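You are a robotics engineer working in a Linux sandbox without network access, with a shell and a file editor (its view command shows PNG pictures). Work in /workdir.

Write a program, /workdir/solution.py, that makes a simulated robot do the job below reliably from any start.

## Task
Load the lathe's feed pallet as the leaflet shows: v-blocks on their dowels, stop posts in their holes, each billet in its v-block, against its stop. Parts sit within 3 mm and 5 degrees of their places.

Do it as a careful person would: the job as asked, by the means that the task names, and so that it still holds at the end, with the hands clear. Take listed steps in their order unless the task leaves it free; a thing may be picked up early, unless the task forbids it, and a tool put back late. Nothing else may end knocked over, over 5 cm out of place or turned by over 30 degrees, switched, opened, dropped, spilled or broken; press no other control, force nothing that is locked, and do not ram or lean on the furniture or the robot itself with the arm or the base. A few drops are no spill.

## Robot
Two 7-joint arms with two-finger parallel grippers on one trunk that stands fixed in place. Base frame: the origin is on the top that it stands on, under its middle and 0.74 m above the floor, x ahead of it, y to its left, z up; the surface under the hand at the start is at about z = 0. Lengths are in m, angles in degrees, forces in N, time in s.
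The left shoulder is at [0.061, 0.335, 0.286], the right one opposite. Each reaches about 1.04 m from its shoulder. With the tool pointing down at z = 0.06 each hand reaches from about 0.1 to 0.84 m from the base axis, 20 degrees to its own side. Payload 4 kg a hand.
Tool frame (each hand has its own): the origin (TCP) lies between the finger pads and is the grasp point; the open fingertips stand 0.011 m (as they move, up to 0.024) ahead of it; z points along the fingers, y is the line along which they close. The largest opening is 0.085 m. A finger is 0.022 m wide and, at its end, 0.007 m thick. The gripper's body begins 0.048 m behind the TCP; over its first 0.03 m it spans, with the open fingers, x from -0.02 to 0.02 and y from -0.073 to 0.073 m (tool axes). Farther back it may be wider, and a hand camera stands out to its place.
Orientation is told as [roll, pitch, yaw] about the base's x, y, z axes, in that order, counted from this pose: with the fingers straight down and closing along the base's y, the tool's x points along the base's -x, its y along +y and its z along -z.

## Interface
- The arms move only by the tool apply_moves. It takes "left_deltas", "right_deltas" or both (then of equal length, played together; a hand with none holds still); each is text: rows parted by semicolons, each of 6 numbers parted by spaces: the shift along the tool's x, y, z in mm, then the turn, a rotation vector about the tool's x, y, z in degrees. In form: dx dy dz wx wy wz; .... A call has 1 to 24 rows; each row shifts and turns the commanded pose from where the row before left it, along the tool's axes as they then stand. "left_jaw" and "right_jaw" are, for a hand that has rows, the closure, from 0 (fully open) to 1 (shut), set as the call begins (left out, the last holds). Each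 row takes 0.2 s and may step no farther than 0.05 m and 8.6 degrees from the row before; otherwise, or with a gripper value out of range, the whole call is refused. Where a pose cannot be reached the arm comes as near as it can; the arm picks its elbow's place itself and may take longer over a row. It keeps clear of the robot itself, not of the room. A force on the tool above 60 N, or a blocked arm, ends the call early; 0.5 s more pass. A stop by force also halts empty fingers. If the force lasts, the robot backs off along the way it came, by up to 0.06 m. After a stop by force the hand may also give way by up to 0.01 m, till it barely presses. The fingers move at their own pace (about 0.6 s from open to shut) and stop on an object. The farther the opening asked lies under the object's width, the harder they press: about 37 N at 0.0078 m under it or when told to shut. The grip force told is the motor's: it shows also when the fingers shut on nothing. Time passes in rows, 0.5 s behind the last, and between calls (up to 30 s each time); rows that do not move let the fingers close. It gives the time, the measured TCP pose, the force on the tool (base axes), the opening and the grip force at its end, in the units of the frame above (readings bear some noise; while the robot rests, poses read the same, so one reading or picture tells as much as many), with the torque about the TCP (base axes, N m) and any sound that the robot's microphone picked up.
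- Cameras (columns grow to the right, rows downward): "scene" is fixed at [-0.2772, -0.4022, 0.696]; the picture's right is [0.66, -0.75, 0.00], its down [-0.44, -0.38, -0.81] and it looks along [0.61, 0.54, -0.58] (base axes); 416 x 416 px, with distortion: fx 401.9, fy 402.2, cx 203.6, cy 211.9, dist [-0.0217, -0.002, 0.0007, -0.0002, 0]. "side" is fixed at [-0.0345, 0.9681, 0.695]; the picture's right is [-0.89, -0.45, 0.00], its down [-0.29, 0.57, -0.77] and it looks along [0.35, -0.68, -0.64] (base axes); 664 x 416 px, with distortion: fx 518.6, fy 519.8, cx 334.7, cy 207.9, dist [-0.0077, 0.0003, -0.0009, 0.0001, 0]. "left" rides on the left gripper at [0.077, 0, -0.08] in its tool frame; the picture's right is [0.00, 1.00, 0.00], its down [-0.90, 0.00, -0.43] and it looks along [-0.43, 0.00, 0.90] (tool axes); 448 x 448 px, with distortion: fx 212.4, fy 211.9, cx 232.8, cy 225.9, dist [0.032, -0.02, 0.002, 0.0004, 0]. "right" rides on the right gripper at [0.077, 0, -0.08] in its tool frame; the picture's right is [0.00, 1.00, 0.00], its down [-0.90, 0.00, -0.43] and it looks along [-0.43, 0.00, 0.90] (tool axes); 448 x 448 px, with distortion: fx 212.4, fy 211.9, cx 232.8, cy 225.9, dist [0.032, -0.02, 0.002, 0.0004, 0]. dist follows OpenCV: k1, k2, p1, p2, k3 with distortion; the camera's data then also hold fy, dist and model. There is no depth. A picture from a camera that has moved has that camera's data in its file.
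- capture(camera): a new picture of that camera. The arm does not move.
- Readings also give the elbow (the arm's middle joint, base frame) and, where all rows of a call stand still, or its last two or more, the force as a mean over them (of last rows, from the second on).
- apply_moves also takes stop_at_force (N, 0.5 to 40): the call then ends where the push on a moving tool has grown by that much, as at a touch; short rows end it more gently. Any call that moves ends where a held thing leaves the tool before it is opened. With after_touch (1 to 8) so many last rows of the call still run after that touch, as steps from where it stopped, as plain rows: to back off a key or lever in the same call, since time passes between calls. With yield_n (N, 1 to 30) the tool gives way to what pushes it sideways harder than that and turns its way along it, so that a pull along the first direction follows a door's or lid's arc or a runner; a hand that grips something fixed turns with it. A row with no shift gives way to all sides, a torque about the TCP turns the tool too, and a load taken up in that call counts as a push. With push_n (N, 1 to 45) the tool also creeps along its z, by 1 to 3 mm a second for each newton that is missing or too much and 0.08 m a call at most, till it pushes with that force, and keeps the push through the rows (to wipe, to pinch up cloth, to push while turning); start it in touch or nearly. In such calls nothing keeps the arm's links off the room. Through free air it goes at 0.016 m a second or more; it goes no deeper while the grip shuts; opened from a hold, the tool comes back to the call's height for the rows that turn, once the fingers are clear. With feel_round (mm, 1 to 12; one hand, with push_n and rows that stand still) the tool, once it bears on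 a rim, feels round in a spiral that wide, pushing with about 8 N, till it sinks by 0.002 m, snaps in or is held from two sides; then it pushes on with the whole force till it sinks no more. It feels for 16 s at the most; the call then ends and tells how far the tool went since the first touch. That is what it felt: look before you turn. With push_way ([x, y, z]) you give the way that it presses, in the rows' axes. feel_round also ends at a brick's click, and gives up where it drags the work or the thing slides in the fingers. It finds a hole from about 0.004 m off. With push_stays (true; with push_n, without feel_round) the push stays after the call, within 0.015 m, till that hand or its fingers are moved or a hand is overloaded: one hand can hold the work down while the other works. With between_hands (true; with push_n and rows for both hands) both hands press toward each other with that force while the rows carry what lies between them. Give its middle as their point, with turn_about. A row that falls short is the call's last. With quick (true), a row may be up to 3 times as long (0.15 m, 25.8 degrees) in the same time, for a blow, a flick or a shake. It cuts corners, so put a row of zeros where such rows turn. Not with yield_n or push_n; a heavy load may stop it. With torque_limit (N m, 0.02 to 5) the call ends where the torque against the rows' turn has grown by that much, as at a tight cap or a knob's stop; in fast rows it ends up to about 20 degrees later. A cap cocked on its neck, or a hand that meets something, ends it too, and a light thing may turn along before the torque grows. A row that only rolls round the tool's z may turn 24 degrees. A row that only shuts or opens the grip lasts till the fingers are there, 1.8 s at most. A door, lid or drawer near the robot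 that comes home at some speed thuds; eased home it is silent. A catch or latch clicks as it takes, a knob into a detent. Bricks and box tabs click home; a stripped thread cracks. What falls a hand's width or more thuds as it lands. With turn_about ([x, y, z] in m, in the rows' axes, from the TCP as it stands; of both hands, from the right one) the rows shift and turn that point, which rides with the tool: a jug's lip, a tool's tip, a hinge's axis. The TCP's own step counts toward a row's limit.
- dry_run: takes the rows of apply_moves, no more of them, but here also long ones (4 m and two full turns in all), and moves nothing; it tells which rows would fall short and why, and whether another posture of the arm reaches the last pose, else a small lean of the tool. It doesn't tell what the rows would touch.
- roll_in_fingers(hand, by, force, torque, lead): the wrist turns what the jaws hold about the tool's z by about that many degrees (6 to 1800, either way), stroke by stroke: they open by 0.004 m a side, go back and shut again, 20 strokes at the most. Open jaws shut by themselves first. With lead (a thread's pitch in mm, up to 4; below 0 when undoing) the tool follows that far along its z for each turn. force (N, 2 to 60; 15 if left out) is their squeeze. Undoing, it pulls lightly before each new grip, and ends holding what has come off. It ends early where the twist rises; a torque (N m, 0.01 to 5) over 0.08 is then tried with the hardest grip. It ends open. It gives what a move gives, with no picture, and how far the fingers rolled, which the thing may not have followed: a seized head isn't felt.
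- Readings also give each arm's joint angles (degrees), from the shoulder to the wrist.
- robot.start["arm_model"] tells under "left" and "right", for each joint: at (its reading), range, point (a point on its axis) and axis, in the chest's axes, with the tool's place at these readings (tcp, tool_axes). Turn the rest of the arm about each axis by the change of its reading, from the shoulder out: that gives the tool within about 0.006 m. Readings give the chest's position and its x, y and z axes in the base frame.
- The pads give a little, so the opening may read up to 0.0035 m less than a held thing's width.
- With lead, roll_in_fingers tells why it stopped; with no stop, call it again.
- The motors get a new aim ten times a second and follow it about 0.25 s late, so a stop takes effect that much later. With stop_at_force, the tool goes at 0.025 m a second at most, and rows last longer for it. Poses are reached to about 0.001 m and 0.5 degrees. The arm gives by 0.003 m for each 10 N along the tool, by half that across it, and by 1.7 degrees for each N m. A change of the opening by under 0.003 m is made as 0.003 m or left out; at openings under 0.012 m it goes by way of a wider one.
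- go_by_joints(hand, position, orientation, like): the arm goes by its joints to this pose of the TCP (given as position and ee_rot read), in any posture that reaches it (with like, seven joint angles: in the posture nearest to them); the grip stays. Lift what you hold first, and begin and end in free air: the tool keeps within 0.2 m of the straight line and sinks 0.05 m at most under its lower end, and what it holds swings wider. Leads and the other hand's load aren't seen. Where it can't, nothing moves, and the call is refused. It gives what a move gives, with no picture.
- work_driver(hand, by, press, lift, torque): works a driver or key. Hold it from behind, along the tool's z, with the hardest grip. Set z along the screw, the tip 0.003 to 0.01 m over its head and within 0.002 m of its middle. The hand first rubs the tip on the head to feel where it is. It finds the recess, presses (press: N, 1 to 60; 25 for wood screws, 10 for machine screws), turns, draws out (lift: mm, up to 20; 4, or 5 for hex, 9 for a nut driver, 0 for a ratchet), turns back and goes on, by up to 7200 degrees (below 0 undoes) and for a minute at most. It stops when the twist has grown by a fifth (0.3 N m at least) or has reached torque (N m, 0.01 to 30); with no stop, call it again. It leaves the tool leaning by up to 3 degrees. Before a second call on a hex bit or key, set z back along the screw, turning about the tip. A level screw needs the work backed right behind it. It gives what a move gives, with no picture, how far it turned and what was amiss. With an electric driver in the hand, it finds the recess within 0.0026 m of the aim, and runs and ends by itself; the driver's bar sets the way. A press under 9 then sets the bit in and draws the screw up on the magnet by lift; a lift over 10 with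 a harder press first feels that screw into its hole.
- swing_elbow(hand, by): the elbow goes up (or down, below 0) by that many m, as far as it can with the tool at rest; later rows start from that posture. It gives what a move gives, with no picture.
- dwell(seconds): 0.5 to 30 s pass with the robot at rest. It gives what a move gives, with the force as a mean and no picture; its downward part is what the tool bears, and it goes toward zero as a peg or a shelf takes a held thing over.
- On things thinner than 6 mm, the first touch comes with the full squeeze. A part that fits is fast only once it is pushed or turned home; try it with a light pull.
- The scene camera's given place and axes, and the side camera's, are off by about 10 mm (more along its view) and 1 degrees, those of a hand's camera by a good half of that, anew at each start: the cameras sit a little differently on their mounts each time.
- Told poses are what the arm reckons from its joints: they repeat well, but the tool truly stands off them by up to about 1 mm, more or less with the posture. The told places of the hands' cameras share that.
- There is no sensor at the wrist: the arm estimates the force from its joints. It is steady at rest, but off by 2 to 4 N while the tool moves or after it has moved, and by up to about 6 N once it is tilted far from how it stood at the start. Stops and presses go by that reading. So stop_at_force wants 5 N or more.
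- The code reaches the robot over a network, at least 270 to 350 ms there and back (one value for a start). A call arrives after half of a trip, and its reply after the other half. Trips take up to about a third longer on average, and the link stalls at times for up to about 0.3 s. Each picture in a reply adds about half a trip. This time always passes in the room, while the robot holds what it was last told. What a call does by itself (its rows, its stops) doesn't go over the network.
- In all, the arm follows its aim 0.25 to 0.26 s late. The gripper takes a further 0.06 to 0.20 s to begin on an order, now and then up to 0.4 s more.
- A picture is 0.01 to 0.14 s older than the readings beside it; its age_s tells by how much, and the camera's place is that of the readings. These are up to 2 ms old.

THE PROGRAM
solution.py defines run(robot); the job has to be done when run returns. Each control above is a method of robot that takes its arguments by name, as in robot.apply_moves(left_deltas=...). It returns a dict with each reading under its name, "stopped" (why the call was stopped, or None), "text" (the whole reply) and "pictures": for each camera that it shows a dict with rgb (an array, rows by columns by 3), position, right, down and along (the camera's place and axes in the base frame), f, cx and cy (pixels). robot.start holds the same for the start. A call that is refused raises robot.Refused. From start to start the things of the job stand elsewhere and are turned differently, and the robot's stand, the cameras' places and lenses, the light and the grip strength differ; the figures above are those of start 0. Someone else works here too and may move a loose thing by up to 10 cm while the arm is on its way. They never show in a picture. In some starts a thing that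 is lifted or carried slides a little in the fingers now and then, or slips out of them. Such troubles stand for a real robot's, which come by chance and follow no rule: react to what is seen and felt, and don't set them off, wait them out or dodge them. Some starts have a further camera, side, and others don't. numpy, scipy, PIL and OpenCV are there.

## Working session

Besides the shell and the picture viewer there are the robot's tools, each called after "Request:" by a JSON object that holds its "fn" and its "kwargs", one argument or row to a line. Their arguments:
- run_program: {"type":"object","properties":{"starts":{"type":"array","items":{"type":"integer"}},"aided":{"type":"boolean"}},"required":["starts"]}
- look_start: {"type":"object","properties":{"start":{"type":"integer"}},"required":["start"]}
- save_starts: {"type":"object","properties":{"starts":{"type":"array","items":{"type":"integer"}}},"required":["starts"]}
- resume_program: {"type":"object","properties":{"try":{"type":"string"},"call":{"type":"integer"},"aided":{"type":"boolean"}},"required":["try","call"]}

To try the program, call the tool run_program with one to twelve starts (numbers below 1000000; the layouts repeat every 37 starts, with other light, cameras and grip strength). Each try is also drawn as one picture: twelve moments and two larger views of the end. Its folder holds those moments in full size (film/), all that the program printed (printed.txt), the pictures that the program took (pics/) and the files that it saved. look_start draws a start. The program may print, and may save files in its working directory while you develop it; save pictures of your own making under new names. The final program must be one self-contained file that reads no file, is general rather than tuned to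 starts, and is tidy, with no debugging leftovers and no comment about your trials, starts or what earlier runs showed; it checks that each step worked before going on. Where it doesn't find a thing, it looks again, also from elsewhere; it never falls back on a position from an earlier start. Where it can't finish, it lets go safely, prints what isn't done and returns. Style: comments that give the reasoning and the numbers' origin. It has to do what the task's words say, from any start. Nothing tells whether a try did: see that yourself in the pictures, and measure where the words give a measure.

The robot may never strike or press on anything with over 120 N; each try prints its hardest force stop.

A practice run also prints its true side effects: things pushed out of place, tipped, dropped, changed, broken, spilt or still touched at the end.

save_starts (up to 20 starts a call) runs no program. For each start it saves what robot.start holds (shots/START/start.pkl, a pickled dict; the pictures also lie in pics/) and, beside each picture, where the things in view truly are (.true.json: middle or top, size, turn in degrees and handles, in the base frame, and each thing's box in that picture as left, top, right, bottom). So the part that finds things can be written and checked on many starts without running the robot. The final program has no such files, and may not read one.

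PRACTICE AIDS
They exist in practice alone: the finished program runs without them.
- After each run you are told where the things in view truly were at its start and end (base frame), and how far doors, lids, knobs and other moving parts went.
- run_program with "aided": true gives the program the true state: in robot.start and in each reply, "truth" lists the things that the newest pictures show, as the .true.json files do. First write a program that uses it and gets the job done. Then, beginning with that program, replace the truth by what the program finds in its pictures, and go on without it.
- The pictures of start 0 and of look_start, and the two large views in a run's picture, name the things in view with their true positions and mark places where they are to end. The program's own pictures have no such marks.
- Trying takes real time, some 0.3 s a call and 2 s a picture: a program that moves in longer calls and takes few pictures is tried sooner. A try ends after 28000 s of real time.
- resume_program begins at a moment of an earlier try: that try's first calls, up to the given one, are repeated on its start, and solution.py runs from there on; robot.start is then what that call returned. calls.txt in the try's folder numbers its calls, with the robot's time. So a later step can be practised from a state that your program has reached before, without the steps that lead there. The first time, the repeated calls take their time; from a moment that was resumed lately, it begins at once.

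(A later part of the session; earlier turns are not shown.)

Request:
{"fn": "run_program", "kwargs": {
  "starts": [1046,1047,1048,1050,1051,1052,1054,1055,1056,1057,1058,1059]
}}

```text
start 1046: the program ran to its end; ended at 882 s after 424 calls; force stops 0; side effects: none; picture: runs/033_start1046/film.png
truly, at the start (base frame, m): pallet plate middle [0.248, 0.078, 0.015], turned -96.0 degrees; blue v-block middle [0.399, 0.413, 0.017], turned -95.0 degrees; stop post middle [0.415, 0.188, 0.038], turned -90.0 degrees; aluminium billet middle [0.33, -0.21, 0.034], turned -90.0 degrees; green v-block middle [0.185, 0.519, 0.013], turned -142.0 degrees; stop post middle [0.415, 0.144, 0.038], turned -90.0 degrees; copper billet middle [0.453, -0.098, 0.014], turned -42.0 degrees; red v-block middle [0.489, 0.509, 0.016], turned -96.0 degrees; stop post middle [0.415, 0.1, 0.038], turned -90.0 degrees; nylon billet middle [0.052, -0.217, 0.02], turned -84.0 degrees; yellow v-block middle [0.245, 0.34, 0.014], turned -49.0 degrees; stop post middle [0.415, 0.056, 0.038], turned -90.0 degrees; steel billet middle [0.513, -0.217, 0.021], turned 22.0 degrees; white v-block middle [0.416, 0.278, 0.012], turned -74.0 degrees; stop post middle [0.415, 0.012, 0.038], turned -90.0 degrees; brass billet middle [0.268, -0.21, 0.022], turned -90.0 degrees
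truly, at the end (base frame, m): pallet plate middle [0.248, 0.078, 0.015], turned -96.0 degrees; blue v-block middle [0.261, 0.23, 0.036], turned -96.0 degrees; stop post middle [0.297, -0.08, 0.039], turned 23.0 degrees; aluminium billet middle [0.262, 0.23, 0.065], turned 174.0 degrees; green v-block middle [0.253, 0.154, 0.032], turned 84.0 degrees; stop post middle [0.286, -0.002, 0.039], turned -97.0 degrees; copper billet middle [0.254, 0.154, 0.053], turned -6.0 degrees; red v-block middle [0.245, 0.079, 0.035], turned -96.0 degrees; stop post middle [0.314, 0.071, 0.039], turned -156.0 degrees; nylon billet middle [0.246, 0.079, 0.061], turned 174.0 degrees; yellow v-block middle [0.237, 0.003, 0.033], turned 84.0 degrees; stop post middle [0.302, 0.149, 0.039], turned 174.0 degrees; steel billet middle [0.238, 0.003, 0.056], turned 174.0 degrees; white v-block middle [0.229, -0.072, 0.031], turned 83.0 degrees; stop post middle [0.329, 0.222, 0.039], turned 174.0 degrees; brass billet middle [0.23, -0.073, 0.051], turned -7.0 degrees
Trouble: lifting the white v-block, the hand was stopped in row 7 (right hand): the held thing left the tool; the commanded pose is now the measured one.
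Trouble: the left hand fell short.
The pallet is loaded.

start 1047: the program ran to its end; ended at 544 s after 268 calls; force stops 0; side effects: none; picture: runs/033_start1047/film.png
truly, at the start (base frame, m): pallet plate middle [0.295, 0.198, 0.015], turned -91.0 degrees; blue v-block middle [0.449, 0.486, 0.017], turned -79.0 degrees; stop post middle [0.465, 0.288, 0.038], turned -90.0 degrees; aluminium billet middle [0.404, -0.202, 0.023], turned 175.0 degrees; green v-block middle [0.276, 0.686, 0.013], turned 76.0 degrees; stop post middle [0.465, 0.244, 0.038], turned -90.0 degrees; copper billet middle [0.442, -0.11, 0.024], turned -90.0 degrees; red v-block middle [0.51, 0.64, 0.016], turned -155.0 degrees; stop post middle [0.465, 0.2, 0.038], turned -90.0 degrees; nylon billet middle [0.199, -0.153, 0.02], turned -74.0 degrees; yellow v-block middle [0.246, 0.488, 0.014], turned -80.0 degrees; stop post middle [0.465, 0.156, 0.038], turned -90.0 degrees; steel billet middle [0.445, -0.001, 0.016], turned -125.0 degrees; white v-block middle [0.43, 0.391, 0.012], turned 8.0 degrees; stop post middle [0.465, 0.112, 0.038], turned -90.0 degrees; brass billet middle [0.318, -0.11, 0.022], turned -90.0 degrees
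truly, at the end (base frame, m): pallet plate middle [0.295, 0.198, 0.015], turned -91.0 degrees; blue v-block middle [0.294, 0.35, 0.036], turned -91.0 degrees; stop post middle [0.358, 0.045, 0.039], turned 178.0 degrees; aluminium billet middle [0.404, -0.202, 0.023], turned 175.0 degrees; green v-block middle [0.293, 0.274, 0.032], turned 89.0 degrees; stop post middle [0.339, 0.121, 0.039], turned 148.0 degrees; copper billet middle [0.442, -0.11, 0.024], turned -90.0 degrees; red v-block middle [0.292, 0.198, 0.035], turned -91.0 degrees; stop post middle [0.51, 0.203, 0.008], turned -23.0 degrees; nylon billet middle [0.199, -0.153, 0.02], turned -74.0 degrees; yellow v-block middle [0.291, 0.122, 0.033], turned -91.0 degrees; stop post middle [0.341, 0.273, 0.039], turned -61.0 degrees; steel billet middle [0.445, -0.001, 0.016], turned -125.0 degrees; white v-block middle [0.29, 0.046, 0.031], turned 89.0 degrees; stop post middle [0.362, 0.349, 0.039], turned -152.0 degrees; brass billet middle [0.318, -0.11, 0.022], turned -90.0 degrees
Trouble: lifting the stop post 3, the hand was stopped in row 7 (left hand): the held thing left the tool; the commanded pose is now the measured one.
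Trouble: there is no way to take the stop post 3.
Trouble: there is no way to take the stop post 3.
Trouble: there is no way to take the stop post 3.
Trouble: there is no way to take the stop post 3.
Trouble: there is no way to take the stop post 3.
Not done: stop post 3, aluminium billet, nylon billet, brass billet, copper billet, steel billet

start 1048: the program ran to its end; ended at 762 s after 393 calls; force stops 0; side effects: none; picture: runs/033_start1048/film.png
truly, at the start (base frame, m): pallet plate middle [0.293, 0.124, 0.015], turned -84.0 degrees; blue v-block middle [0.52, 0.38, 0.017], turned -87.0 degrees; stop post middle [0.465, 0.188, 0.038], turned -90.0 degrees; aluminium billet middle [0.38, -0.21, 0.034], turned -90.0 degrees; green v-block middle [0.364, 0.609, 0.013], turned -105.0 degrees; stop post middle [0.465, 0.144, 0.038], turned -90.0 degrees; copper billet middle [0.442, -0.21, 0.024], turned -90.0 degrees; red v-block middle [0.538, 0.458, 0.016], turned -73.0 degrees; stop post middle [0.465, 0.1, 0.038], turned -90.0 degrees; nylon billet middle [0.127, -0.11, 0.02], turned 37.0 degrees; yellow v-block middle [0.298, 0.451, 0.014], turned -84.0 degrees; stop post middle [0.465, 0.056, 0.038], turned -90.0 degrees; steel billet middle [0.471, -0.098, 0.016], turned -108.0 degrees; white v-block middle [0.456, 0.284, 0.012], turned 5.0 degrees; stop post middle [0.465, 0.012, 0.038], turned -90.0 degrees; brass billet middle [0.318, -0.21, 0.022], turned -90.0 degrees
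truly, at the end (base frame, m): pallet plate middle [0.293, 0.124, 0.015], turned -84.0 degrees; blue v-block middle [0.274, 0.274, 0.036], turned -84.0 degrees; stop post middle [0.375, -0.021, 0.039], turned -113.0 degrees; aluminium billet middle [0.275, 0.274, 0.065], turned -174.0 degrees; green v-block middle [0.283, 0.199, 0.032], turned -84.0 degrees; stop post middle [0.347, 0.053, 0.039], turned -144.0 degrees; copper billet middle [0.283, 0.199, 0.053], turned 6.0 degrees; red v-block middle [0.291, 0.123, 0.035], turned -84.0 degrees; stop post middle [0.359, 0.131, 0.039], turned -114.0 degrees; nylon billet middle [0.291, 0.123, 0.061], turned -174.0 degrees; yellow v-block middle [0.299, 0.048, 0.033], turned -84.0 degrees; stop post middle [0.331, 0.204, 0.039], turned -144.0 degrees; steel billet middle [0.298, 0.047, 0.055], turned 6.0 degrees; white v-block middle [0.307, -0.028, 0.031], turned -84.0 degrees; stop post middle [0.342, 0.282, 0.039], turned -115.0 degrees; brass billet middle [0.307, -0.028, 0.051], turned -174.0 degrees
The pallet is loaded.

start 1050: the program ran to its end; ended at 753 s after 393 calls; force stops 0; side effects: none; picture: runs/033_start1050/film.png
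truly, at the start (base frame, m): pallet plate middle [0.326, 0.105, 0.015], turned -91.0 degrees; blue v-block middle [0.49, 0.38, 0.017], turned -71.0 degrees; stop post middle [0.465, 0.188, 0.038], turned -90.0 degrees; aluminium billet middle [0.38, -0.21, 0.034], turned -90.0 degrees; green v-block middle [0.345, 0.561, 0.013], turned 78.0 degrees; stop post middle [0.465, 0.144, 0.038], turned -90.0 degrees; copper billet middle [0.479, -0.131, 0.014], turned -177.0 degrees; red v-block middle [0.398, 0.434, 0.016], turned 11.0 degrees; stop post middle [0.465, 0.1, 0.038], turned -90.0 degrees; nylon billet middle [0.194, -0.264, 0.02], turned 163.0 degrees; yellow v-block middle [0.184, 0.371, 0.014], turned 129.0 degrees; stop post middle [0.465, 0.056, 0.038], turned -90.0 degrees; steel billet middle [0.508, -0.079, 0.016], turned -20.0 degrees; white v-block middle [0.483, 0.25, 0.012], turned -79.0 degrees; stop post middle [0.465, 0.012, 0.038], turned -90.0 degrees; brass billet middle [0.318, -0.21, 0.022], turned -90.0 degrees
truly, at the end (base frame, m): pallet plate middle [0.326, 0.105, 0.015], turned -91.0 degrees; blue v-block middle [0.326, 0.257, 0.036], turned -91.0 degrees; stop post middle [0.389, -0.048, 0.039], turned -121.0 degrees; aluminium billet middle [0.327, 0.257, 0.065], turned -1.0 degrees; green v-block middle [0.325, 0.181, 0.032], turned 88.0 degrees; stop post middle [0.371, 0.028, 0.039], turned -91.0 degrees; copper billet middle [0.326, 0.181, 0.053], turned 178.0 degrees; red v-block middle [0.323, 0.105, 0.035], turned -91.0 degrees; stop post middle [0.392, 0.104, 0.039], turned -91.0 degrees; nylon billet middle [0.324, 0.105, 0.061], turned 179.0 degrees; yellow v-block middle [0.322, 0.029, 0.033], turned -91.0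 degrees; stop post middle [0.374, 0.18, 0.039], turned 29.0 degrees; steel billet middle [0.322, 0.029, 0.056], turned 179.0 degrees; white v-block middle [0.32, -0.047, 0.031], turned -91.0 degrees; stop post middle [0.395, 0.255, 0.039], turned 179.0 degrees; brass billet middle [0.321, -0.047, 0.051], turned -1.0 degrees
The pallet is loaded.

start 1051: the program ran to its end; ended at 1350 s after 426 calls; force stops 0; side effects: none; picture: runs/033_start1051/film.png
truly, at the start (base frame, m): pallet plate middle [0.259, 0.148, 0.015], turned 90.0 degrees; blue v-block middle [0.473, 0.428, 0.017], turned 113.0 degrees; stop post middle [0.415, 0.238, 0.038], turned -90.0 degrees; aluminium billet middle [0.33, -0.16, 0.034], turned -90.0 degrees; green v-block middle [0.117, 0.522, 0.013], turned 142.0 degrees; stop post middle [0.415, 0.194, 0.038], turned -90.0 degrees; copper billet middle [0.392, -0.16, 0.024], turned -90.0 degrees; red v-block middle [0.349, 0.568, 0.016], turned -33.0 degrees; stop post middle [0.415, 0.15, 0.038], turned -90.0 degrees; nylon billet middle [0.18, -0.248, 0.02], turned 5.0 degrees; yellow v-block middle [0.317, 0.408, 0.014], turned 102.0 degrees; stop post middle [0.415, 0.106, 0.038], turned -90.0 degrees; steel billet middle [0.538, -0.124, 0.016], turned -50.0 degrees; white v-block middle [0.451, 0.324, 0.012], turned 143.0 degrees; stop post middle [0.415, 0.062, 0.038], turned -90.0 degrees; brass billet middle [0.268, -0.16, 0.022], turned -90.0 degrees
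truly, at the end (base frame, m): pallet plate middle [0.259, 0.148, 0.015], turned 90.0 degrees; blue v-block middle [0.262, -0.004, 0.036], turned 90.0 degrees; stop post middle [0.193, 0.3, 0.039], turned 179.0 degrees; aluminium billet middle [0.33, -0.16, 0.034], turned -90.0 degrees; green v-block middle [0.262, 0.072, 0.032], turned 90.0 degrees; stop post middle [0.214, 0.224, 0.039], turned -1.0 degrees; copper billet middle [0.392, -0.16, 0.024], turned -90.0 degrees; red v-block middle [0.262, 0.148, 0.035], turned -90.0 degrees; stop post middle [0.193, 0.148, 0.039], turned 0.0 degrees; nylon billet middle [0.18, -0.248, 0.02], turned 5.0 degrees; yellow v-block middle [0.261, 0.224, 0.033], turned 90.0 degrees; stop post middle [0.213, 0.072, 0.039], turned 90.0 degrees; steel billet middle [0.538, -0.124, 0.016], turned -50.0 degrees; white v-block middle [0.262, 0.3, 0.031], turned 91.0 degrees; stop post middle [0.376, 0.04, 0.033], turned -112.0 degrees; brass billet middle [0.268, -0.16, 0.022], turned -90.0 degrees
Trouble: the left hand was stopped in row 8 (left hand): the held thing left the tool; the commanded pose is now the measured one.
Trouble: the fingers did not close on the stop post 1 as they should.
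Trouble: the right hand fell short.
Trouble: the stop post 1 is not where it was.
Trouble: the fingers did not close on the stop post 1 as they should.
Trouble: the stop post 1 was not found.
Trouble: the stop post 1 was not found.
Not done: stop post 1, aluminium billet, nylon billet, brass billet, copper billet, steel billet

start 1052: the program ran to its end; ended at 1684 s after 697 calls; force stops 0; side effects: none; picture: runs/033_start1052/film.png
truly, at the start (base frame, m): pallet plate middle [0.286, 0.211, 0.015], turned 80.0 degrees; blue v-block middle [0.423, 0.503, 0.017], turned -64.0 degrees; stop post middle [0.465, 0.288, 0.038], turned -90.0 degrees; aluminium billet middle [0.38, -0.11, 0.034], turned -90.0 degrees; green v-block middle [0.321, 0.616, 0.013], turned -65.0 degrees; stop post middle [0.465, 0.244, 0.038], turned -90.0 degrees; copper billet middle [0.439, -0.222, 0.014], turned -170.0 degrees; red v-block middle [0.557, 0.545, 0.016], turned -174.0 degrees; stop post middle [0.465, 0.2, 0.038], turned -90.0 degrees; nylon billet middle [0.256, -0.11, 0.031], turned -90.0 degrees; yellow v-block middle [0.2, 0.506, 0.014], turned 87.0 degrees; stop post middle [0.465, 0.156, 0.038], turned -90.0 degrees; steel billet middle [0.634, -0.088, 0.016], turned 87.0 degrees; white v-block middle [0.495, 0.381, 0.012], turned -36.0 degrees; stop post middle [0.465, 0.112, 0.038], turned -90.0 degrees; brass billet middle [0.318, -0.11, 0.022], turned -90.0 degrees
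truly, at the end (base frame, m): pallet plate middle [0.286, 0.211, 0.015], turned 80.0 degrees; blue v-block middle [0.263, 0.06, 0.036], turned -100.0 degrees; stop post middle [0.247, 0.372, 0.039], turned -70.0 degrees; aluminium billet middle [0.263, 0.06, 0.065], turned -10.0 degrees; green v-block middle [0.276, 0.135, 0.032], turned -100.0 degrees; stop post middle [0.254, 0.293, 0.039], turned 49.0 degrees; copper billet middle [0.275, 0.136, 0.053], turned 170.0 degrees; red v-block middle [0.289, 0.211, 0.035], turned -100.0 degrees; stop post middle [0.221, 0.222, 0.039], turned -10.0 degrees; nylon billet middle [0.288, 0.211, 0.061], turned 170.0 degrees; yellow v-block middle [0.302, 0.286, 0.033], turned 80.0 degrees; stop post middle [0.228, 0.144, 0.039], turned -41.0 degrees; steel billet middle [0.634, -0.088, 0.016], turned 87.0 degrees; white v-block middle [0.314, 0.36, 0.031], turned -100.0 degrees; stop post middle [0.196, 0.072, 0.039], turned 170.0 degrees; brass billet middle [0.314, 0.36, 0.051], turned -10.0 degrees
Trouble: the steel billet was not found.
Trouble: the steel billet was not found.
Trouble: the steel billet was not found.
Trouble: the steel billet was not found.
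Trouble: the steel billet was not found.
Trouble: the steel billet was not found.
Trouble: the steel billet was not found.
Trouble: the steel billet was not found.
Trouble: the steel billet was not found.
Trouble: the steel billet was not found.
Not done: steel billet

start 1054: the program ran to its end; ended at 722 s after 384 calls; force stops 0; side effects: none; picture: runs/033_start1054/film.png
truly, at the start (base frame, m): pallet plate middle [0.331, 0.193, 0.015], turned -87.0 degrees; blue v-block middle [0.425, 0.492, 0.017], turned -92.0 degrees; stop post middle [0.465, 0.288, 0.038], turned -90.0 degrees; aluminium billet middle [0.38, -0.11, 0.034], turned -90.0 degrees; green v-block middle [0.483, 0.627, 0.013], turned 126.0 degrees; stop post middle [0.465, 0.244, 0.038], turned -90.0 degrees; copper billet middle [0.468, -0.21, 0.014], turned -54.0 degrees; red v-block middle [0.588, 0.603, 0.016], turned -145.0 degrees; stop post middle [0.465, 0.2, 0.038], turned -90.0 degrees; nylon billet middle [0.273, -0.207, 0.02], turned -100.0 degrees; yellow v-block middle [0.268, 0.447, 0.014], turned 88.0 degrees; stop post middle [0.465, 0.156, 0.038], turned -90.0 degrees; steel billet middle [0.466, 0.019, 0.016], turned 39.0 degrees; white v-block middle [0.486, 0.404, 0.012], turned 138.0 degrees; stop post middle [0.465, 0.112, 0.038], turned -90.0 degrees; brass billet middle [0.318, -0.11, 0.022], turned -90.0 degrees
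truly, at the end (base frame, m): pallet plate middle [0.331, 0.193, 0.015], turned -87.0 degrees; blue v-block middle [0.319, 0.344, 0.036], turned -87.0 degrees; stop post middle [0.405, 0.045, 0.039], turned -117.0 degrees; aluminium billet middle [0.321, 0.344, 0.065], turned 3.0 degrees; green v-block middle [0.324, 0.268, 0.032], turned 93.0 degrees; stop post middle [0.381, 0.119, 0.039], turned -87.0 degrees; copper billet middle [0.323, 0.268, 0.053], turned -177.0 degrees; red v-block middle [0.328, 0.192, 0.035], turned -87.0 degrees; stop post middle [0.397, 0.196, 0.039], turned -87.0 degrees; nylon billet middle [0.329, 0.192, 0.061], turned 3.0 degrees; yellow v-block middle [0.332, 0.117, 0.033], turned 93.0 degrees; stop post middle [0.373, 0.271, 0.039], turned 123.0 degrees; steel billet middle [0.333, 0.117, 0.055], turned 3.0 degrees; white v-block middle [0.336, 0.041, 0.031], turned 93.0 degrees; stop post middle [0.389, 0.348, 0.039], turned -86.0 degrees; brass billet middle [0.337, 0.041, 0.051], turned -177.0 degrees
The pallet is loaded.

start 1055: the program ran to its end; ended at 797 s after 400 calls; force stops 0; side effects: none; picture: runs/033_start1055/film.png
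truly, at the start (base frame, m): pallet plate middle [0.276, 0.178, 0.015], turned 76.0 degrees; blue v-block middle [0.535, 0.467, 0.017], turned -125.0 degrees; stop post middle [0.465, 0.288, 0.038], turned -90.0 degrees; aluminium billet middle [0.38, -0.11, 0.034], turned -90.0 degrees; green v-block middle [0.237, 0.462, 0.013], turned 69.0 degrees; stop post middle [0.465, 0.244, 0.038], turned -90.0 degrees; copper billet middle [0.442, -0.11, 0.024], turned -90.0 degrees; red v-block middle [0.496, 0.64, 0.016], turned 78.0 degrees; stop post middle [0.465, 0.2, 0.038], turned -90.0 degrees; nylon billet middle [0.256, -0.11, 0.031], turned -90.0 degrees; yellow v-block middle [0.414, 0.493, 0.014], turned -72.0 degrees; stop post middle [0.465, 0.156, 0.038], turned -90.0 degrees; steel billet middle [0.493, 0.009, 0.016], turned -98.0 degrees; white v-block middle [0.486, 0.37, 0.012], turned 98.0 degrees; stop post middle [0.465, 0.112, 0.038], turned -90.0 degrees; brass billet middle [0.318, -0.11, 0.022], turned -90.0 degrees
truly, at the end (base frame, m): pallet plate middle [0.276, 0.178, 0.015], turned 76.0 degrees; blue v-block middle [0.242, 0.03, 0.036], turned 76.0 degrees; stop post middle [0.25, 0.341, 0.039], turned -135.0 degrees; aluminium billet middle [0.242, 0.03, 0.065], turned 166.0 degrees; green v-block middle [0.26, 0.103, 0.032], turned 76.0 degrees; stop post middle [0.251, 0.262, 0.039], turned -15.0 degrees; copper billet middle [0.26, 0.104, 0.053], turned 166.0 degrees; red v-block middle [0.279, 0.177, 0.035], turned 76.0 degrees; stop post middle [0.213, 0.194, 0.039], turned -15.0 degrees; nylon billet middle [0.278, 0.177, 0.061], turned 166.0 degrees; yellow v-block middle [0.298, 0.251, 0.033], turned -104.0 degrees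; stop post middle [0.213, 0.115, 0.039], turned -14.0 degrees; steel billet middle [0.298, 0.251, 0.056], turned 166.0 degrees; white v-block middle [0.317, 0.325, 0.031], turned 76.0 degrees; stop post middle [0.175, 0.046, 0.039], turned 136.0 degrees; brass billet middle [0.317, 0.325, 0.051], turned -14.0 degrees
The pallet is loaded.

start 1056: the program ran to its end; ended at 1035 s after 367 calls; force stops 0; side effects: none; picture: runs/033_start1056/film.png
truly, at the start (base frame, m): pallet plate middle [0.297, 0.067, 0.015], turned -93.0 degrees; blue v-block middle [0.41, 0.399, 0.017], turned -157.0 degrees; stop post middle [0.465, 0.188, 0.038], turned -90.0 degrees; aluminium billet middle [0.38, -0.21, 0.034], turned -90.0 degrees; green v-block middle [0.319, 0.48, 0.013], turned 95.0 degrees; stop post middle [0.465, 0.144, 0.038], turned -90.0 degrees; copper billet middle [0.455, -0.071, 0.014], turned 157.0 degrees; red v-block middle [0.577, 0.453, 0.016], turned 34.0 degrees; stop post middle [0.465, 0.1, 0.038], turned -90.0 degrees; nylon billet middle [0.256, -0.21, 0.031], turned -90.0 degrees; yellow v-block middle [0.257, 0.344, 0.014], turned -25.0 degrees; stop post middle [0.465, 0.056, 0.038], turned -90.0 degrees; steel billet middle [0.587, -0.237, 0.016], turned -144.0 degrees; white v-block middle [0.456, 0.29, 0.012], turned 180.0 degrees; stop post middle [0.465, 0.012, 0.038], turned -90.0 degrees; brass billet middle [0.318, -0.21, 0.022], turned -90.0 degrees
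truly, at the end (base frame, m): pallet plate middle [0.298, 0.067, 0.015], turned -93.0 degrees; blue v-block middle [0.302, 0.218, 0.036], turned -92.0 degrees; stop post middle [0.357, -0.088, 0.039], turned -123.0 degrees; aluminium billet middle [0.38, -0.21, 0.034], turned -90.0 degrees; green v-block middle [0.298, 0.143, 0.032], turned 87.0 degrees; stop post middle [0.391, 0.024, 0.008], turned 177.0 degrees; copper billet middle [0.455, -0.071, 0.014], turned 157.0 degrees; red v-block middle [0.296, 0.067, 0.035], turned 87.0 degrees; stop post middle [0.462, 0.069, 0.026], turned -6.0 degrees; nylon billet middle [0.256, -0.21, 0.031], turned -90.0 degrees; yellow v-block middle [0.292, -0.009, 0.033], turned 87.0 degrees; stop post middle [0.347, 0.141, 0.039], turned -93.0 degrees; steel billet middle [0.587, -0.237, 0.016], turned -144.0 degrees; white v-block middle [0.288, -0.085, 0.031], turned 87.0 degrees; stop post middle [0.37, 0.216, 0.039], turned -122.0 degrees; brass billet middle [0.318, -0.21, 0.022], turned -90.0 degrees
Trouble: lifting the stop post 3, the hand was stopped in row 7 (left hand): the held thing left the tool; the commanded pose is now the measured one.
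Trouble: the stop post 3 is not where it was.
Trouble: the stop post 3 was not found.
Trouble: the right hand was stopped in row 6 (right hand): the held thing left the tool; the commanded pose is now the measured one.
Trouble: the stop post 3 is not where it was.
Trouble: the fingers did not close on the stop post 3 as they should.
Trouble: there is no way to take the stop post 4.
Trouble: there is no way to take the stop post 4.
Trouble: there is no way to take the stop post 4.
Trouble: there is no way to take the stop post 4.
Trouble: there is no way to take the stop post 4.
Not done: stop post 3, stop post 4, aluminium billet, nylon billet, brass billet, copper billet, steel billet

start 1057: the program ran to its end; ended at 821 s after 403 calls; force stops 0; side effects: none; picture: runs/033_start1057/film.png
truly, at the start (base frame, m): pallet plate middle [0.266, 0.201, 0.015], turned -80.0 degrees; blue v-block middle [0.416, 0.485, 0.017], turned -112.0 degrees; stop post middle [0.465, 0.288, 0.038], turned -90.0 degrees; aluminium billet middle [0.38, -0.11, 0.034], turned -90.0 degrees; green v-block middle [0.315, 0.604, 0.013], turned 104.0 degrees; stop post middle [0.465, 0.244, 0.038], turned -90.0 degrees; copper billet middle [0.492, -0.014, 0.014], turned -73.0 degrees; red v-block middle [0.556, 0.528, 0.016], turned 15.0 degrees; stop post middle [0.465, 0.2, 0.038], turned -90.0 degrees; nylon billet middle [0.121, -0.275, 0.02], turned 134.0 degrees; yellow v-block middle [0.237, 0.484, 0.014], turned 125.0 degrees; stop post middle [0.465, 0.156, 0.038], turned -90.0 degrees; steel billet middle [0.602, -0.077, 0.016], turned -67.0 degrees; white v-block middle [0.442, 0.382, 0.012], turned 37.0 degrees; stop post middle [0.465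, 0.112, 0.038], turned -90.0 degrees; brass billet middle [0.318, -0.11, 0.022], turned -90.0 degrees
truly, at the end (base frame, m): pallet plate middle [0.266, 0.201, 0.015], turned -80.0 degrees; blue v-block middle [0.236, 0.35, 0.036], turned -80.0 degrees; stop post middle [0.358, 0.063, 0.039], turned -171.0 degrees; aluminium billet middle [0.236, 0.35, 0.065], turned -170.0 degrees; green v-block middle [0.25, 0.275, 0.032], turned 100.0 degrees; stop post middle [0.325, 0.135, 0.039], turned -169.0 degrees; copper billet middle [0.25, 0.275, 0.053], turned -170.0 degrees; red v-block middle [0.263, 0.201, 0.035], turned -80.0 degrees; stop post middle [0.331, 0.213, 0.039], turned -138.0 degrees; nylon billet middle [0.264, 0.201, 0.061], turned 10.0 degrees; yellow v-block middle [0.277, 0.126, 0.033], turned 100.0 degrees; stop post middle [0.297, 0.284, 0.039], turned -170.0 degrees; steel billet middle [0.277, 0.126, 0.056], turned -170.0 degrees; white v-block middle [0.29, 0.051, 0.031], turned 100.0 degrees; stop post middle [0.303, 0.362, 0.039], turned -79.0 degrees; brass billet middle [0.291, 0.051, 0.051], turned -170.0 degrees
The pallet is loaded.

start 1058: the program ran to its end; ended at 720 s after 389 calls; force stops 0; side effects: none; picture: runs/033_start1058/film.png
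truly, at the start (base frame, m): pallet plate middle [0.325, 0.193, 0.015], turned -92.0 degrees; blue v-block middle [0.445, 0.529, 0.017], turned 141.0 degrees; stop post middle [0.465, 0.288, 0.038], turned -90.0 degrees; aluminium billet middle [0.38, -0.11, 0.034], turned -90.0 degrees; green v-block middle [0.293, 0.467, 0.013], turned -12.0 degrees; stop post middle [0.465, 0.244, 0.038], turned -90.0 degrees; copper billet middle [0.499, -0.012, 0.014], turned 38.0 degrees; red v-block middle [0.476, 0.634, 0.016], turned 125.0 degrees; stop post middle [0.465, 0.2, 0.038], turned -90.0 degrees; nylon billet middle [0.178, -0.233, 0.02], turned 130.0 degrees; yellow v-block middle [0.201, 0.468, 0.014], turned -137.0 degrees; stop post middle [0.465, 0.156, 0.038], turned -90.0 degrees; steel billet middle [0.563, -0.113, 0.02], turned -130.0 degrees; white v-block middle [0.481, 0.419, 0.012], turned 171.0 degrees; stop post middle [0.465, 0.112, 0.038], turned -90.0 degrees; brass billet middle [0.318, -0.11, 0.022], turned -90.0 degrees
truly, at the end (base frame, m): pallet plate middle [0.325, 0.193, 0.015], turned -92.0 degrees; blue v-block middle [0.328, 0.345, 0.036], turned 88.0 degrees; stop post middle [0.384, 0.039, 0.039], turned -123.0 degrees; aluminium billet middle [0.329, 0.345, 0.065], turned -2.0 degrees; green v-block middle [0.325, 0.27, 0.032], turned -93.0 degrees; stop post middle [0.367, 0.116, 0.039], turned -92.0 degrees; copper billet middle [0.326, 0.27, 0.053], turned 177.0 degrees; red v-block middle [0.322, 0.193, 0.035], turned 88.0 degrees; stop post middle [0.391, 0.191, 0.039], turned -92.0 degrees; nylon billet middle [0.323, 0.193, 0.061], turned 178.0 degrees; yellow v-block middle [0.319, 0.117, 0.033], turned 87.0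 degrees; stop post middle [0.374, 0.268, 0.039], turned 118.0 degrees; steel billet middle [0.319, 0.117, 0.056], turned 177.0 degrees; white v-block middle [0.316, 0.041, 0.031], turned 88.0 degrees; stop post middle [0.397, 0.343, 0.039], turned -3.0 degrees; brass billet middle [0.316, 0.041, 0.051], turned 178.0 degrees
The pallet is loaded.

start 1059: the program ran to its end; ended at 722 s after 384 calls; force stops 0; side effects: none; picture: runs/033_start1059/film.png
truly, at the start (base frame, m): pallet plate middle [0.265, 0.218, 0.015], turned -102.0 degrees; blue v-block middle [0.451, 0.511, 0.017], turned -122.0 degrees; stop post middle [0.465, 0.288, 0.038], turned -90.0 degrees; aluminium billet middle [0.38, -0.11, 0.034], turned -90.0 degrees; green v-block middle [0.161, 0.481, 0.013], turned 86.0 degrees; stop post middle [0.465, 0.244, 0.038], turned -90.0 degrees; copper billet middle [0.465, -0.13, 0.022], turned -89.0 degrees; red v-block middle [0.365, 0.661, 0.016], turned 17.0 degrees; stop post middle [0.465, 0.2, 0.038], turned -90.0 degrees; nylon billet middle [0.088, -0.062, 0.02], turned -110.0 degrees; yellow v-block middle [0.336, 0.497, 0.014], turned -82.0 degrees; stop post middle [0.465, 0.156, 0.038], turned -90.0 degrees; steel billet middle [0.604, -0.207, 0.016], turned 98.0 degrees; white v-block middle [0.457, 0.407, 0.012], turned 98.0 degrees; stop post middle [0.465, 0.112, 0.038], turned -90.0 degrees; brass billet middle [0.318, -0.11, 0.022], turned -90.0 degrees
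truly, at the end (base frame, m): pallet plate middle [0.265, 0.218, 0.015], turned -102.0 degrees; blue v-block middle [0.295, 0.367, 0.036], turned -102.0 degrees; stop post middle [0.297, 0.055, 0.039], turned -162.0 degrees; aluminium billet middle [0.296, 0.367, 0.065], turned -12.0 degrees; green v-block middle [0.279, 0.293, 0.032], turned 78.0 degrees; stop post middle [0.293, 0.133, 0.039], turned -133.0 degrees; copper billet middle [0.279, 0.293, 0.053], turned -12.0 degrees; red v-block middle [0.262, 0.218, 0.035], turned -103.0 degrees; stop post middle [0.329, 0.204, 0.039], turned -163.0 degrees; nylon billet middle [0.262, 0.218, 0.061], turned -13.0 degrees; yellow v-block middle [0.246, 0.144, 0.033], turned -102.0 degrees; stop post middle [0.326, 0.283, 0.039], turned -73.0 degrees; steel billet middle [0.246, 0.144, 0.056], turned -12.0 degrees; white v-block middle [0.229, 0.07, 0.031], turned 78.0 degrees; stop post middle [0.362, 0.352, 0.039], turned -133.0 degrees; brass billet middle [0.231, 0.07, 0.051], turned -12.0 degrees
The pallet is loaded.
```

```bash
cd /workdir; cp solution.py dev/bak/final_2230.py; cat dev/parts/f_search.py | sed -n 40,127p; cat dev/parts/g_plan.py
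```

```text
            uv = view.pixels(local).reshape(*xs.shape, 2)
            # near and steep sight counts most
            weight = (view.eye[2, 3] - height) ** 2 / norm(local, axis=1) ** 3 * (local[:, 2] > 0.02)
            weight = weight.reshape(xs.shape) * sample(view.open_pixels(others), uv)
            rgb = sample(view.rgb, uv)
            tone = tones(rgb) - view.camera.bench
            tone[rgb.min(2) > 235] = (0, 0, 0.5)        # where the picture burns out, it is white
            fits = np.clip(0.5 + np.minimum(tone - low, high - tone) / (0.05, 0.05, 0.15), 0, 1).prod(2)
            if thing.colour in BARE_METAL:
                level = np.where(weight > 0, np.clip(128 + 80 * tone[..., 2], 0, 255), 128).astype(np.uint8)
                above = (level.astype(float) - cv2.medianBlur(level, 25)) / 80
                # a shadow is only dark; metal has a highlight within its width
                fits *= np.clip(abs(above) / 0.15 - 0.3, 0, 1) * np.clip(maximum_filter(fits * above, 7) / 0.2, 0, 1)
            total, cover = total + weight * fits, cover + weight
        self.cells = (total / cover).astype(np.float32)

    def stencil(self, pose):
        """Weights that average over the footprint, less the average over a band round it."""
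        half = int(self.shape.radius / CELL) + 8
        inside = np.zeros((2 * half + 1, 2 * half + 1), np.uint8)
        for solid in self.shape.solids:
            corners = (solid - self.shape.middle) @ pose[:2, :3].T / CELL + half
            cv2.fillConvexPoly(inside, cv2.convexHull(np.rint(corners).astype(np.int32)), 1)
        band = cv2.dilate(inside, np.ones((9, 9))) - cv2.dilate(inside, np.ones((3, 3)))
        return inside / inside.sum() - band / band.sum()

    def match(self, pose):
        """Near 1 where the thing, so placed, covers a patch of its colour; 0 on an even ground."""
        pose = inv(self.frame) @ pose
        stencil = self.stencil(pose)
        centre = tuple(carry(pose, self.shape.middle)[:2] / CELL)
        return float((cv2.getRectSubPix(self.cells, stencil.shape, centre) * stencil).sum())

    def spots(self, rest, count):
        """The poses that match best, for a thing that lies as in rest, turned any way."""
        turns = [turn(yaw * Z) @ rest for yaw in np.arange(0, 360, 4 if self.shape.radius > 0.1 else 10)]
        stencils = [self.stencil(pose) for pose in turns[:len(turns) // 2]]
        matches = np.array([cv2.filter2D(self.cells, -1, s, borderType=cv2.BORDER_CONSTANT) for s in stencils])
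        best = matches.max(0)
        tops = np.argwhere((best == maximum_filter(best, 9)) & (best > max(0.12, 0.6 * best.max())))
        spots = []
        for row, column in sorted(tops, key=lambda top: -best[tuple(top)])[:count]:
            pose = turns[matches[:, row, column].argmax()]
            middle = carry(pose, self.shape.middle)
            spots.append(self.frame @ shift(column * CELL - middle[0], row * CELL - middle[1], 0) @ pose)
        return spots


def tones(rgb):
    red, green, blue = np.moveaxis(np.log(rgb + 4), -1, 0)
    return np.stack([red - green, green - blue, (red + green + blue) / 3], axis=-1)


def bench_tones(views):
    """The tones of the bench top: it fills most of the ground before the robot."""
    points = box(np.arange(0.05, 0.6, 0.02), np.arange(-0.25, 0.5, 0.02), (0,))
    seen = np.vstack([tones(sample(v.rgb, v.project(points[v.sees(points)])[None]))[0] for v in views])
    return np.median(seen[(cdist(seen[::10], seen) < 0.1).sum(1).argsort()[-20:] * 10], axis=0)


def best_views(views, shape, pose, others, count, least=0.2):
    """The views that show most of a thing, and largest."""
    points = carry(pose, shape.probes)
    worth = [v.sees(points, others).mean() ** 3 / norm(v.eye[:3, 3] - pose[:3, 3]) for v in views]
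    return [views[k] for k in np.argsort(worth)[::-1][:count] if worth[k] > least]


def search(thing, views, area, others, rests, doubt, sift=lambda pose, support: True, rough=False):
    """Where a thing most likely is, by its colour and its edges together; None if nowhere.

    rests are the ways it may lie, each with the turns that its footprint cannot tell apart.
    The score is the edges' support times the colour's match; it has to beat chance edges on
    a good match.  Rough views, from cameras not yet calibrated, disagree by up to 20 mm:
    the edges of only one are fitted, and the colour is judged where they agree.
    """
    best = (0.22, None)
    for rest, yaws in rests:
        ground = Map(thing, views, area, carry(rest, thing.shape.middle)[2], others)
        for spot in ground.spots(rest, 6):      # two billets give up to four patches as white as the white block
            near = best_views(views, thing.shape, spot, others, 1 if rough else 3)
            pivot = shift(carry(spot, thing.shape.middle))
            for yaw in yaws if near else ():
                pose, support = fit_pose(near, thing.shape, pivot @ turn(yaw * Z) @ inv(pivot) @ spot, doubt, others)
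                if sift(pose, support):
                    best = max(best, (support * ground.match(spot if rough else pose), pose), key=lambda fit: fit[0])
    return best


# ------------------------------------------------------------------ planning

PAD_HALF = 0.011        # half a finger's width
LEANS = (0, *(sign * lean for lean in (8, 16, 24, 30, 36, 42, 48, 55) for sign in (1, -1)))
HOVER = 0.06            # height over a grip or a seat at which free moves end

# A way to take hold of a part: the tool's pose, the gap on the part and the gap on the way to it.  The
# part then goes to its place, or aside to be taken anew, or is only dragged by the shut fingertips.
Move = namedtuple("Move", "cost side tool width opening aside drag", defaults=(np.inf,) + (None,) * 6)


def raised(T, height):
    return shift(0, 0, height) @ T


def backed(T, distance):
    """The tool drawn back between its pads, as nearly straight up as they allow."""
    return shift(distance * unit(Z - T[2, 1] * T[:3, 1])) @ T


def hand_points(T, gap):
    return carry(T, hand_shape(round(gap * 1000)).skin)


def effort(side, T):
    """How little a tool pose is liked: upright and well within reach is best."""
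    lean = np.degrees(np.arccos(np.clip(-T[2, 2], -1, 1)))
    if lean > 65:
        return np.inf
    worst = max(strain(side, T), strain(side, raised(T, HOVER)))
    return (lean / 25) ** 2 + 2 * worst ** 2 if worst < 1 else np.inf


def crowding(side, T, width, opening, obstacles, least=0.0005):
    """A cost for little room round the hand as it comes, grips and leaves; infinite where it would touch."""
    if clearance(link_points(side, T), obstacles, 0.08) < 0.07:
        return np.inf
    closed = hand_points(T, width)
    if closed[:, 2].min() < least or clearance(closed, obstacles, 0.003) < least:
        return np.inf
    points = np.vstack([hand_points(backed(T, h), opening) for h in (0, 0.012, 0.03, HOVER)])
    room = clearance(points, obstacles, 0.006)
    if min(room, points[:, 2].min()) < least:
        return np.inf
    # The robot keeps the hand farther from its own columns than it needs to, and may stop short there.
    return (0.006 - room) / 0.004 + 5 * (clearance(hand_points(T, OPEN), ROBOT) < 0.012)


def grasps(part, pose):
    """(cost, tool pose, width) for the ways to hold a part that lies at pose."""
    floor = max(0, carry(pose, part.shape.corners)[:, 2].min())
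    for centre, across, width, cost in part.holds:
        centre, across = carry(pose, centre), pose[:3, :3] @ across
        if abs(across[2]) > 0.45:
            continue
        down = unit(across[2] * across - Z)
        deepest = min(part.depth, centre[2] - floor - 0.003 - abs(across[2]) * (width / 2 + 0.012))
        for (depth, extra), lean, sign in itertools.product(((deepest, 0), (deepest / 2, 1)), LEANS, (1, -1)):
            if depth < 0.0015:
                continue
            # The pads' lowest corner lies depth under the centre, and the centre
            # lies in the middle of the span of the pads that reaches below it.
            fingers = turn(lean * across)[:3, :3] @ down
            sine, cosine = abs(np.sin(np.radians(lean))), np.cos(np.radians(lean))
            span = min(2 * PAD_HALF, depth / max(sine, 1e-6))
            bite = (depth - span / 2 * sine) / cosine
            low_side = np.sign(lean) * np.cross(fingers, across)
            T = shift(centre - (fingertip(width) - bite) * fingers - (PAD_HALF - span / 2) * low_side)
            T[:3, :3] = np.c_[np.cross(sign * across, fingers), sign * across, fingers]
            yield cost + extra + (2 * PAD_HALF - span) / 0.010, T, width


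def best_put(side, part, grip, width, seats, obstacles, limit=np.inf, least=0.0005):
    """The cheapest way to set a held part on one of seats, (cost, pose): cost and the part's pose."""
    options = [(cost + effort(side, seat @ spin @ inv(grip)), seat @ spin)
               for cost, seat in seats for spin in part.spins]
    best = (np.inf, None)
    for cost, pose in sorted(options, key=lambda o: o[0]):
        if cost >= min(limit, best[0]):
            break
        cost += crowding(side, pose @ inv(grip), width, width + 0.008, obstacles, least)
        if cost < best[0]:
            best = (cost, pose)
    return best


def best_move(part, pose, seats, obstacles, handicap, limit=np.inf):
    """The cheapest Move under a limit that takes a part from pose to one of seats, or anywhere if they are None.

    obstacles are given for each side; handicap(side, tool pose) is an added cost.
    """
    options = [(cost + handicap(side, T) + effort(side, T), side, T, width)
               for cost, T, width in grasps(part, pose) for side in SHOULDER]
    best = Move()
    for cost, side, T, width in sorted(options, key=lambda o: o[0]):
        if cost >= limit:
            break
        if clearance(hand_points(T, width + 0.003), [(part.shape, pose)], 0.001) < 0:
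            continue
        extra, opening = min((extra + crowding(side, T, width, opening, obstacles[side]), opening) for extra, opening
                             in ((0, min(width + 0.016, OPEN)), (1, width + 0.007)))
        cost += extra
        if seats and cost < limit:
            cost += best_put(side, part, inv(T) @ pose, width, seats, obstacles[side], limit - cost)[0]
        if cost < limit:
            best, limit = Move(cost, side, T, width, opening), cost
    return best


def resting_on(part, T):
    """The tool raised from T till its shut fingertips stand 2 mm over a part's top, or over its groove."""
    fingers, heights = carry(T, finger_shape(0).skin), np.arange(0, 0.06, 0.001)
    swept = fingers[fingers[:, 2] < fingers[:, 2].min() + 0.03] + heights[:, None, None] * Z
    gaps = part.shape.distance(carry(inv(part.pose), swept.reshape(-1, 3))).reshape(len(heights), -1)
    return raised(T, heights[gaps.min(1) < 0].max(initial=0) + 0.002)


def ways_out(part, obstacles):
    """(cost, shift) for ways along the bench to where the fingers can get round a part, without rolling it."""
    points = carry(raised(part.pose, 0.004), part.shape.skin)
    for angle in heading(part.pose[:3, 2]) + np.arange(0, 360, 180 if isinstance(part, Round) else 30):
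        for length in (0.04, 0.07, 0.10):
            way = length * turn(angle * Z)[:3, 0]
            if clearance(np.vstack([points + k * way for k in (0.2, 0.4, 0.6, 0.8, 1)]), obstacles["left"]) < -0.001:
                break
            grip = best_move(part, shift(way) @ part.pose, None, obstacles, lambda *_: 0, 12)
            if grip.side:
                yield 20 * length + grip.cost, way


def best_drag(part, obstacles, handicap):
    """The cheapest Move that draws a part out of a tight place, with the shut fingertips pressed on it."""
    middle = carry(part.pose, part.shape.middle)
    leans = [0 * X] + [lean * turn(a * Z)[:3, 0] for lean, step in ((15, 45), (30, 20), (38, 10), (46, 8), (53, 8))
                       for a in range(0, 360, step)]
    tools = [turn(lean) @ turn(spin * Z) @ DOWN for lean in leans for spin in range(0, 360, 20)]
    tools = [shift(middle - fingertip(0) * tool[:3, 2]) @ tool for tool in tools]
    best, ways = Move(), sorted(ways_out(part, obstacles), key=lambda o: o[0])
    for side, T in itertools.product(SHOULDER, tools if ways else ()):
        if effort(side, T) < best.cost:
            T = resting_on(part, T)
            cost = handicap(side, T) + effort(side, T) + 4 * crowding(side, T, 0, 0, obstacles[side])
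            for extra, way in ways:
                hindrance = (effort(side, U) + crowding(side, U, 0, 0, obstacles[side], 0.002)
                             for U in (shift(k * way) @ T for k in (0.2, 0.5, 1)))
                if cost + extra < best.cost and sum(hindrance) < np.inf:
                    best = Move(cost + extra, side, T, 0, 0, drag=way)
    return best


def route(arm, goal, obstacles, gap):
    """Poses from where the arm is to goal, at the lowest level that is clear; None if there is none."""
    side = arm.side
    cloud = hand_shape(round(gap * 1000)).skin
    if arm.load:
        cloud = np.vstack([cloud, carry(arm.grip, arm.load.shape.skin)])

    def room(T):
        points = carry(T, cloud)
        return min(points[:, 2].min(), clearance(points, obstacles, 0.02),
                   clearance(link_points(side, T), obstacles, 0.08) - 0.06)

    # Near its two ends a path may be as tight, and as near the joints' limits, as the ends are.
    ends = [(T[:3, 3], room(T) - 0.002) for T in (arm.aim, goal)]
    limit = max(1, strain(side, arm.aim) + 0.1)

    def free(T, margin):
        need = min([margin] + [least + 0.15 * norm((T[:3, 3] - at)[:2]) for at, least in ends])
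        return strain(side, T) <= limit and room(T) >= need

    def lift(polar, level):
        """At the edge of its reach the arm has to draw in as it rises."""
        polar = np.r_[polar[:2], level, polar[3:]]
        while polar[0] > 0.5 and strain(side, from_polar(side, polar)) > limit - 0.05:
            polar[0] -= 0.005
        return polar

    start, end = to_polar(side, arm.aim), to_polar(side, goal)
    levels = (0, 0.11, 0.14, 0.18, 0.24, 0.33, 0.40)
    for margin, level, radius in itertools.product((0.018, 0.010), levels, (None, 0.36, 0.5)):
        lifted = [lift(p, level) if level > p[2] else p for p in (start, end)]
        detour = [np.r_[radius, p[1:]] for p in lifted] if radius else []
        poses = polar_path(side, [start, lifted[0], *detour, lifted[1], end], 0.03)
        if all(free(T, margin) for T in poses):
            return poses or [goal]
    return None
```

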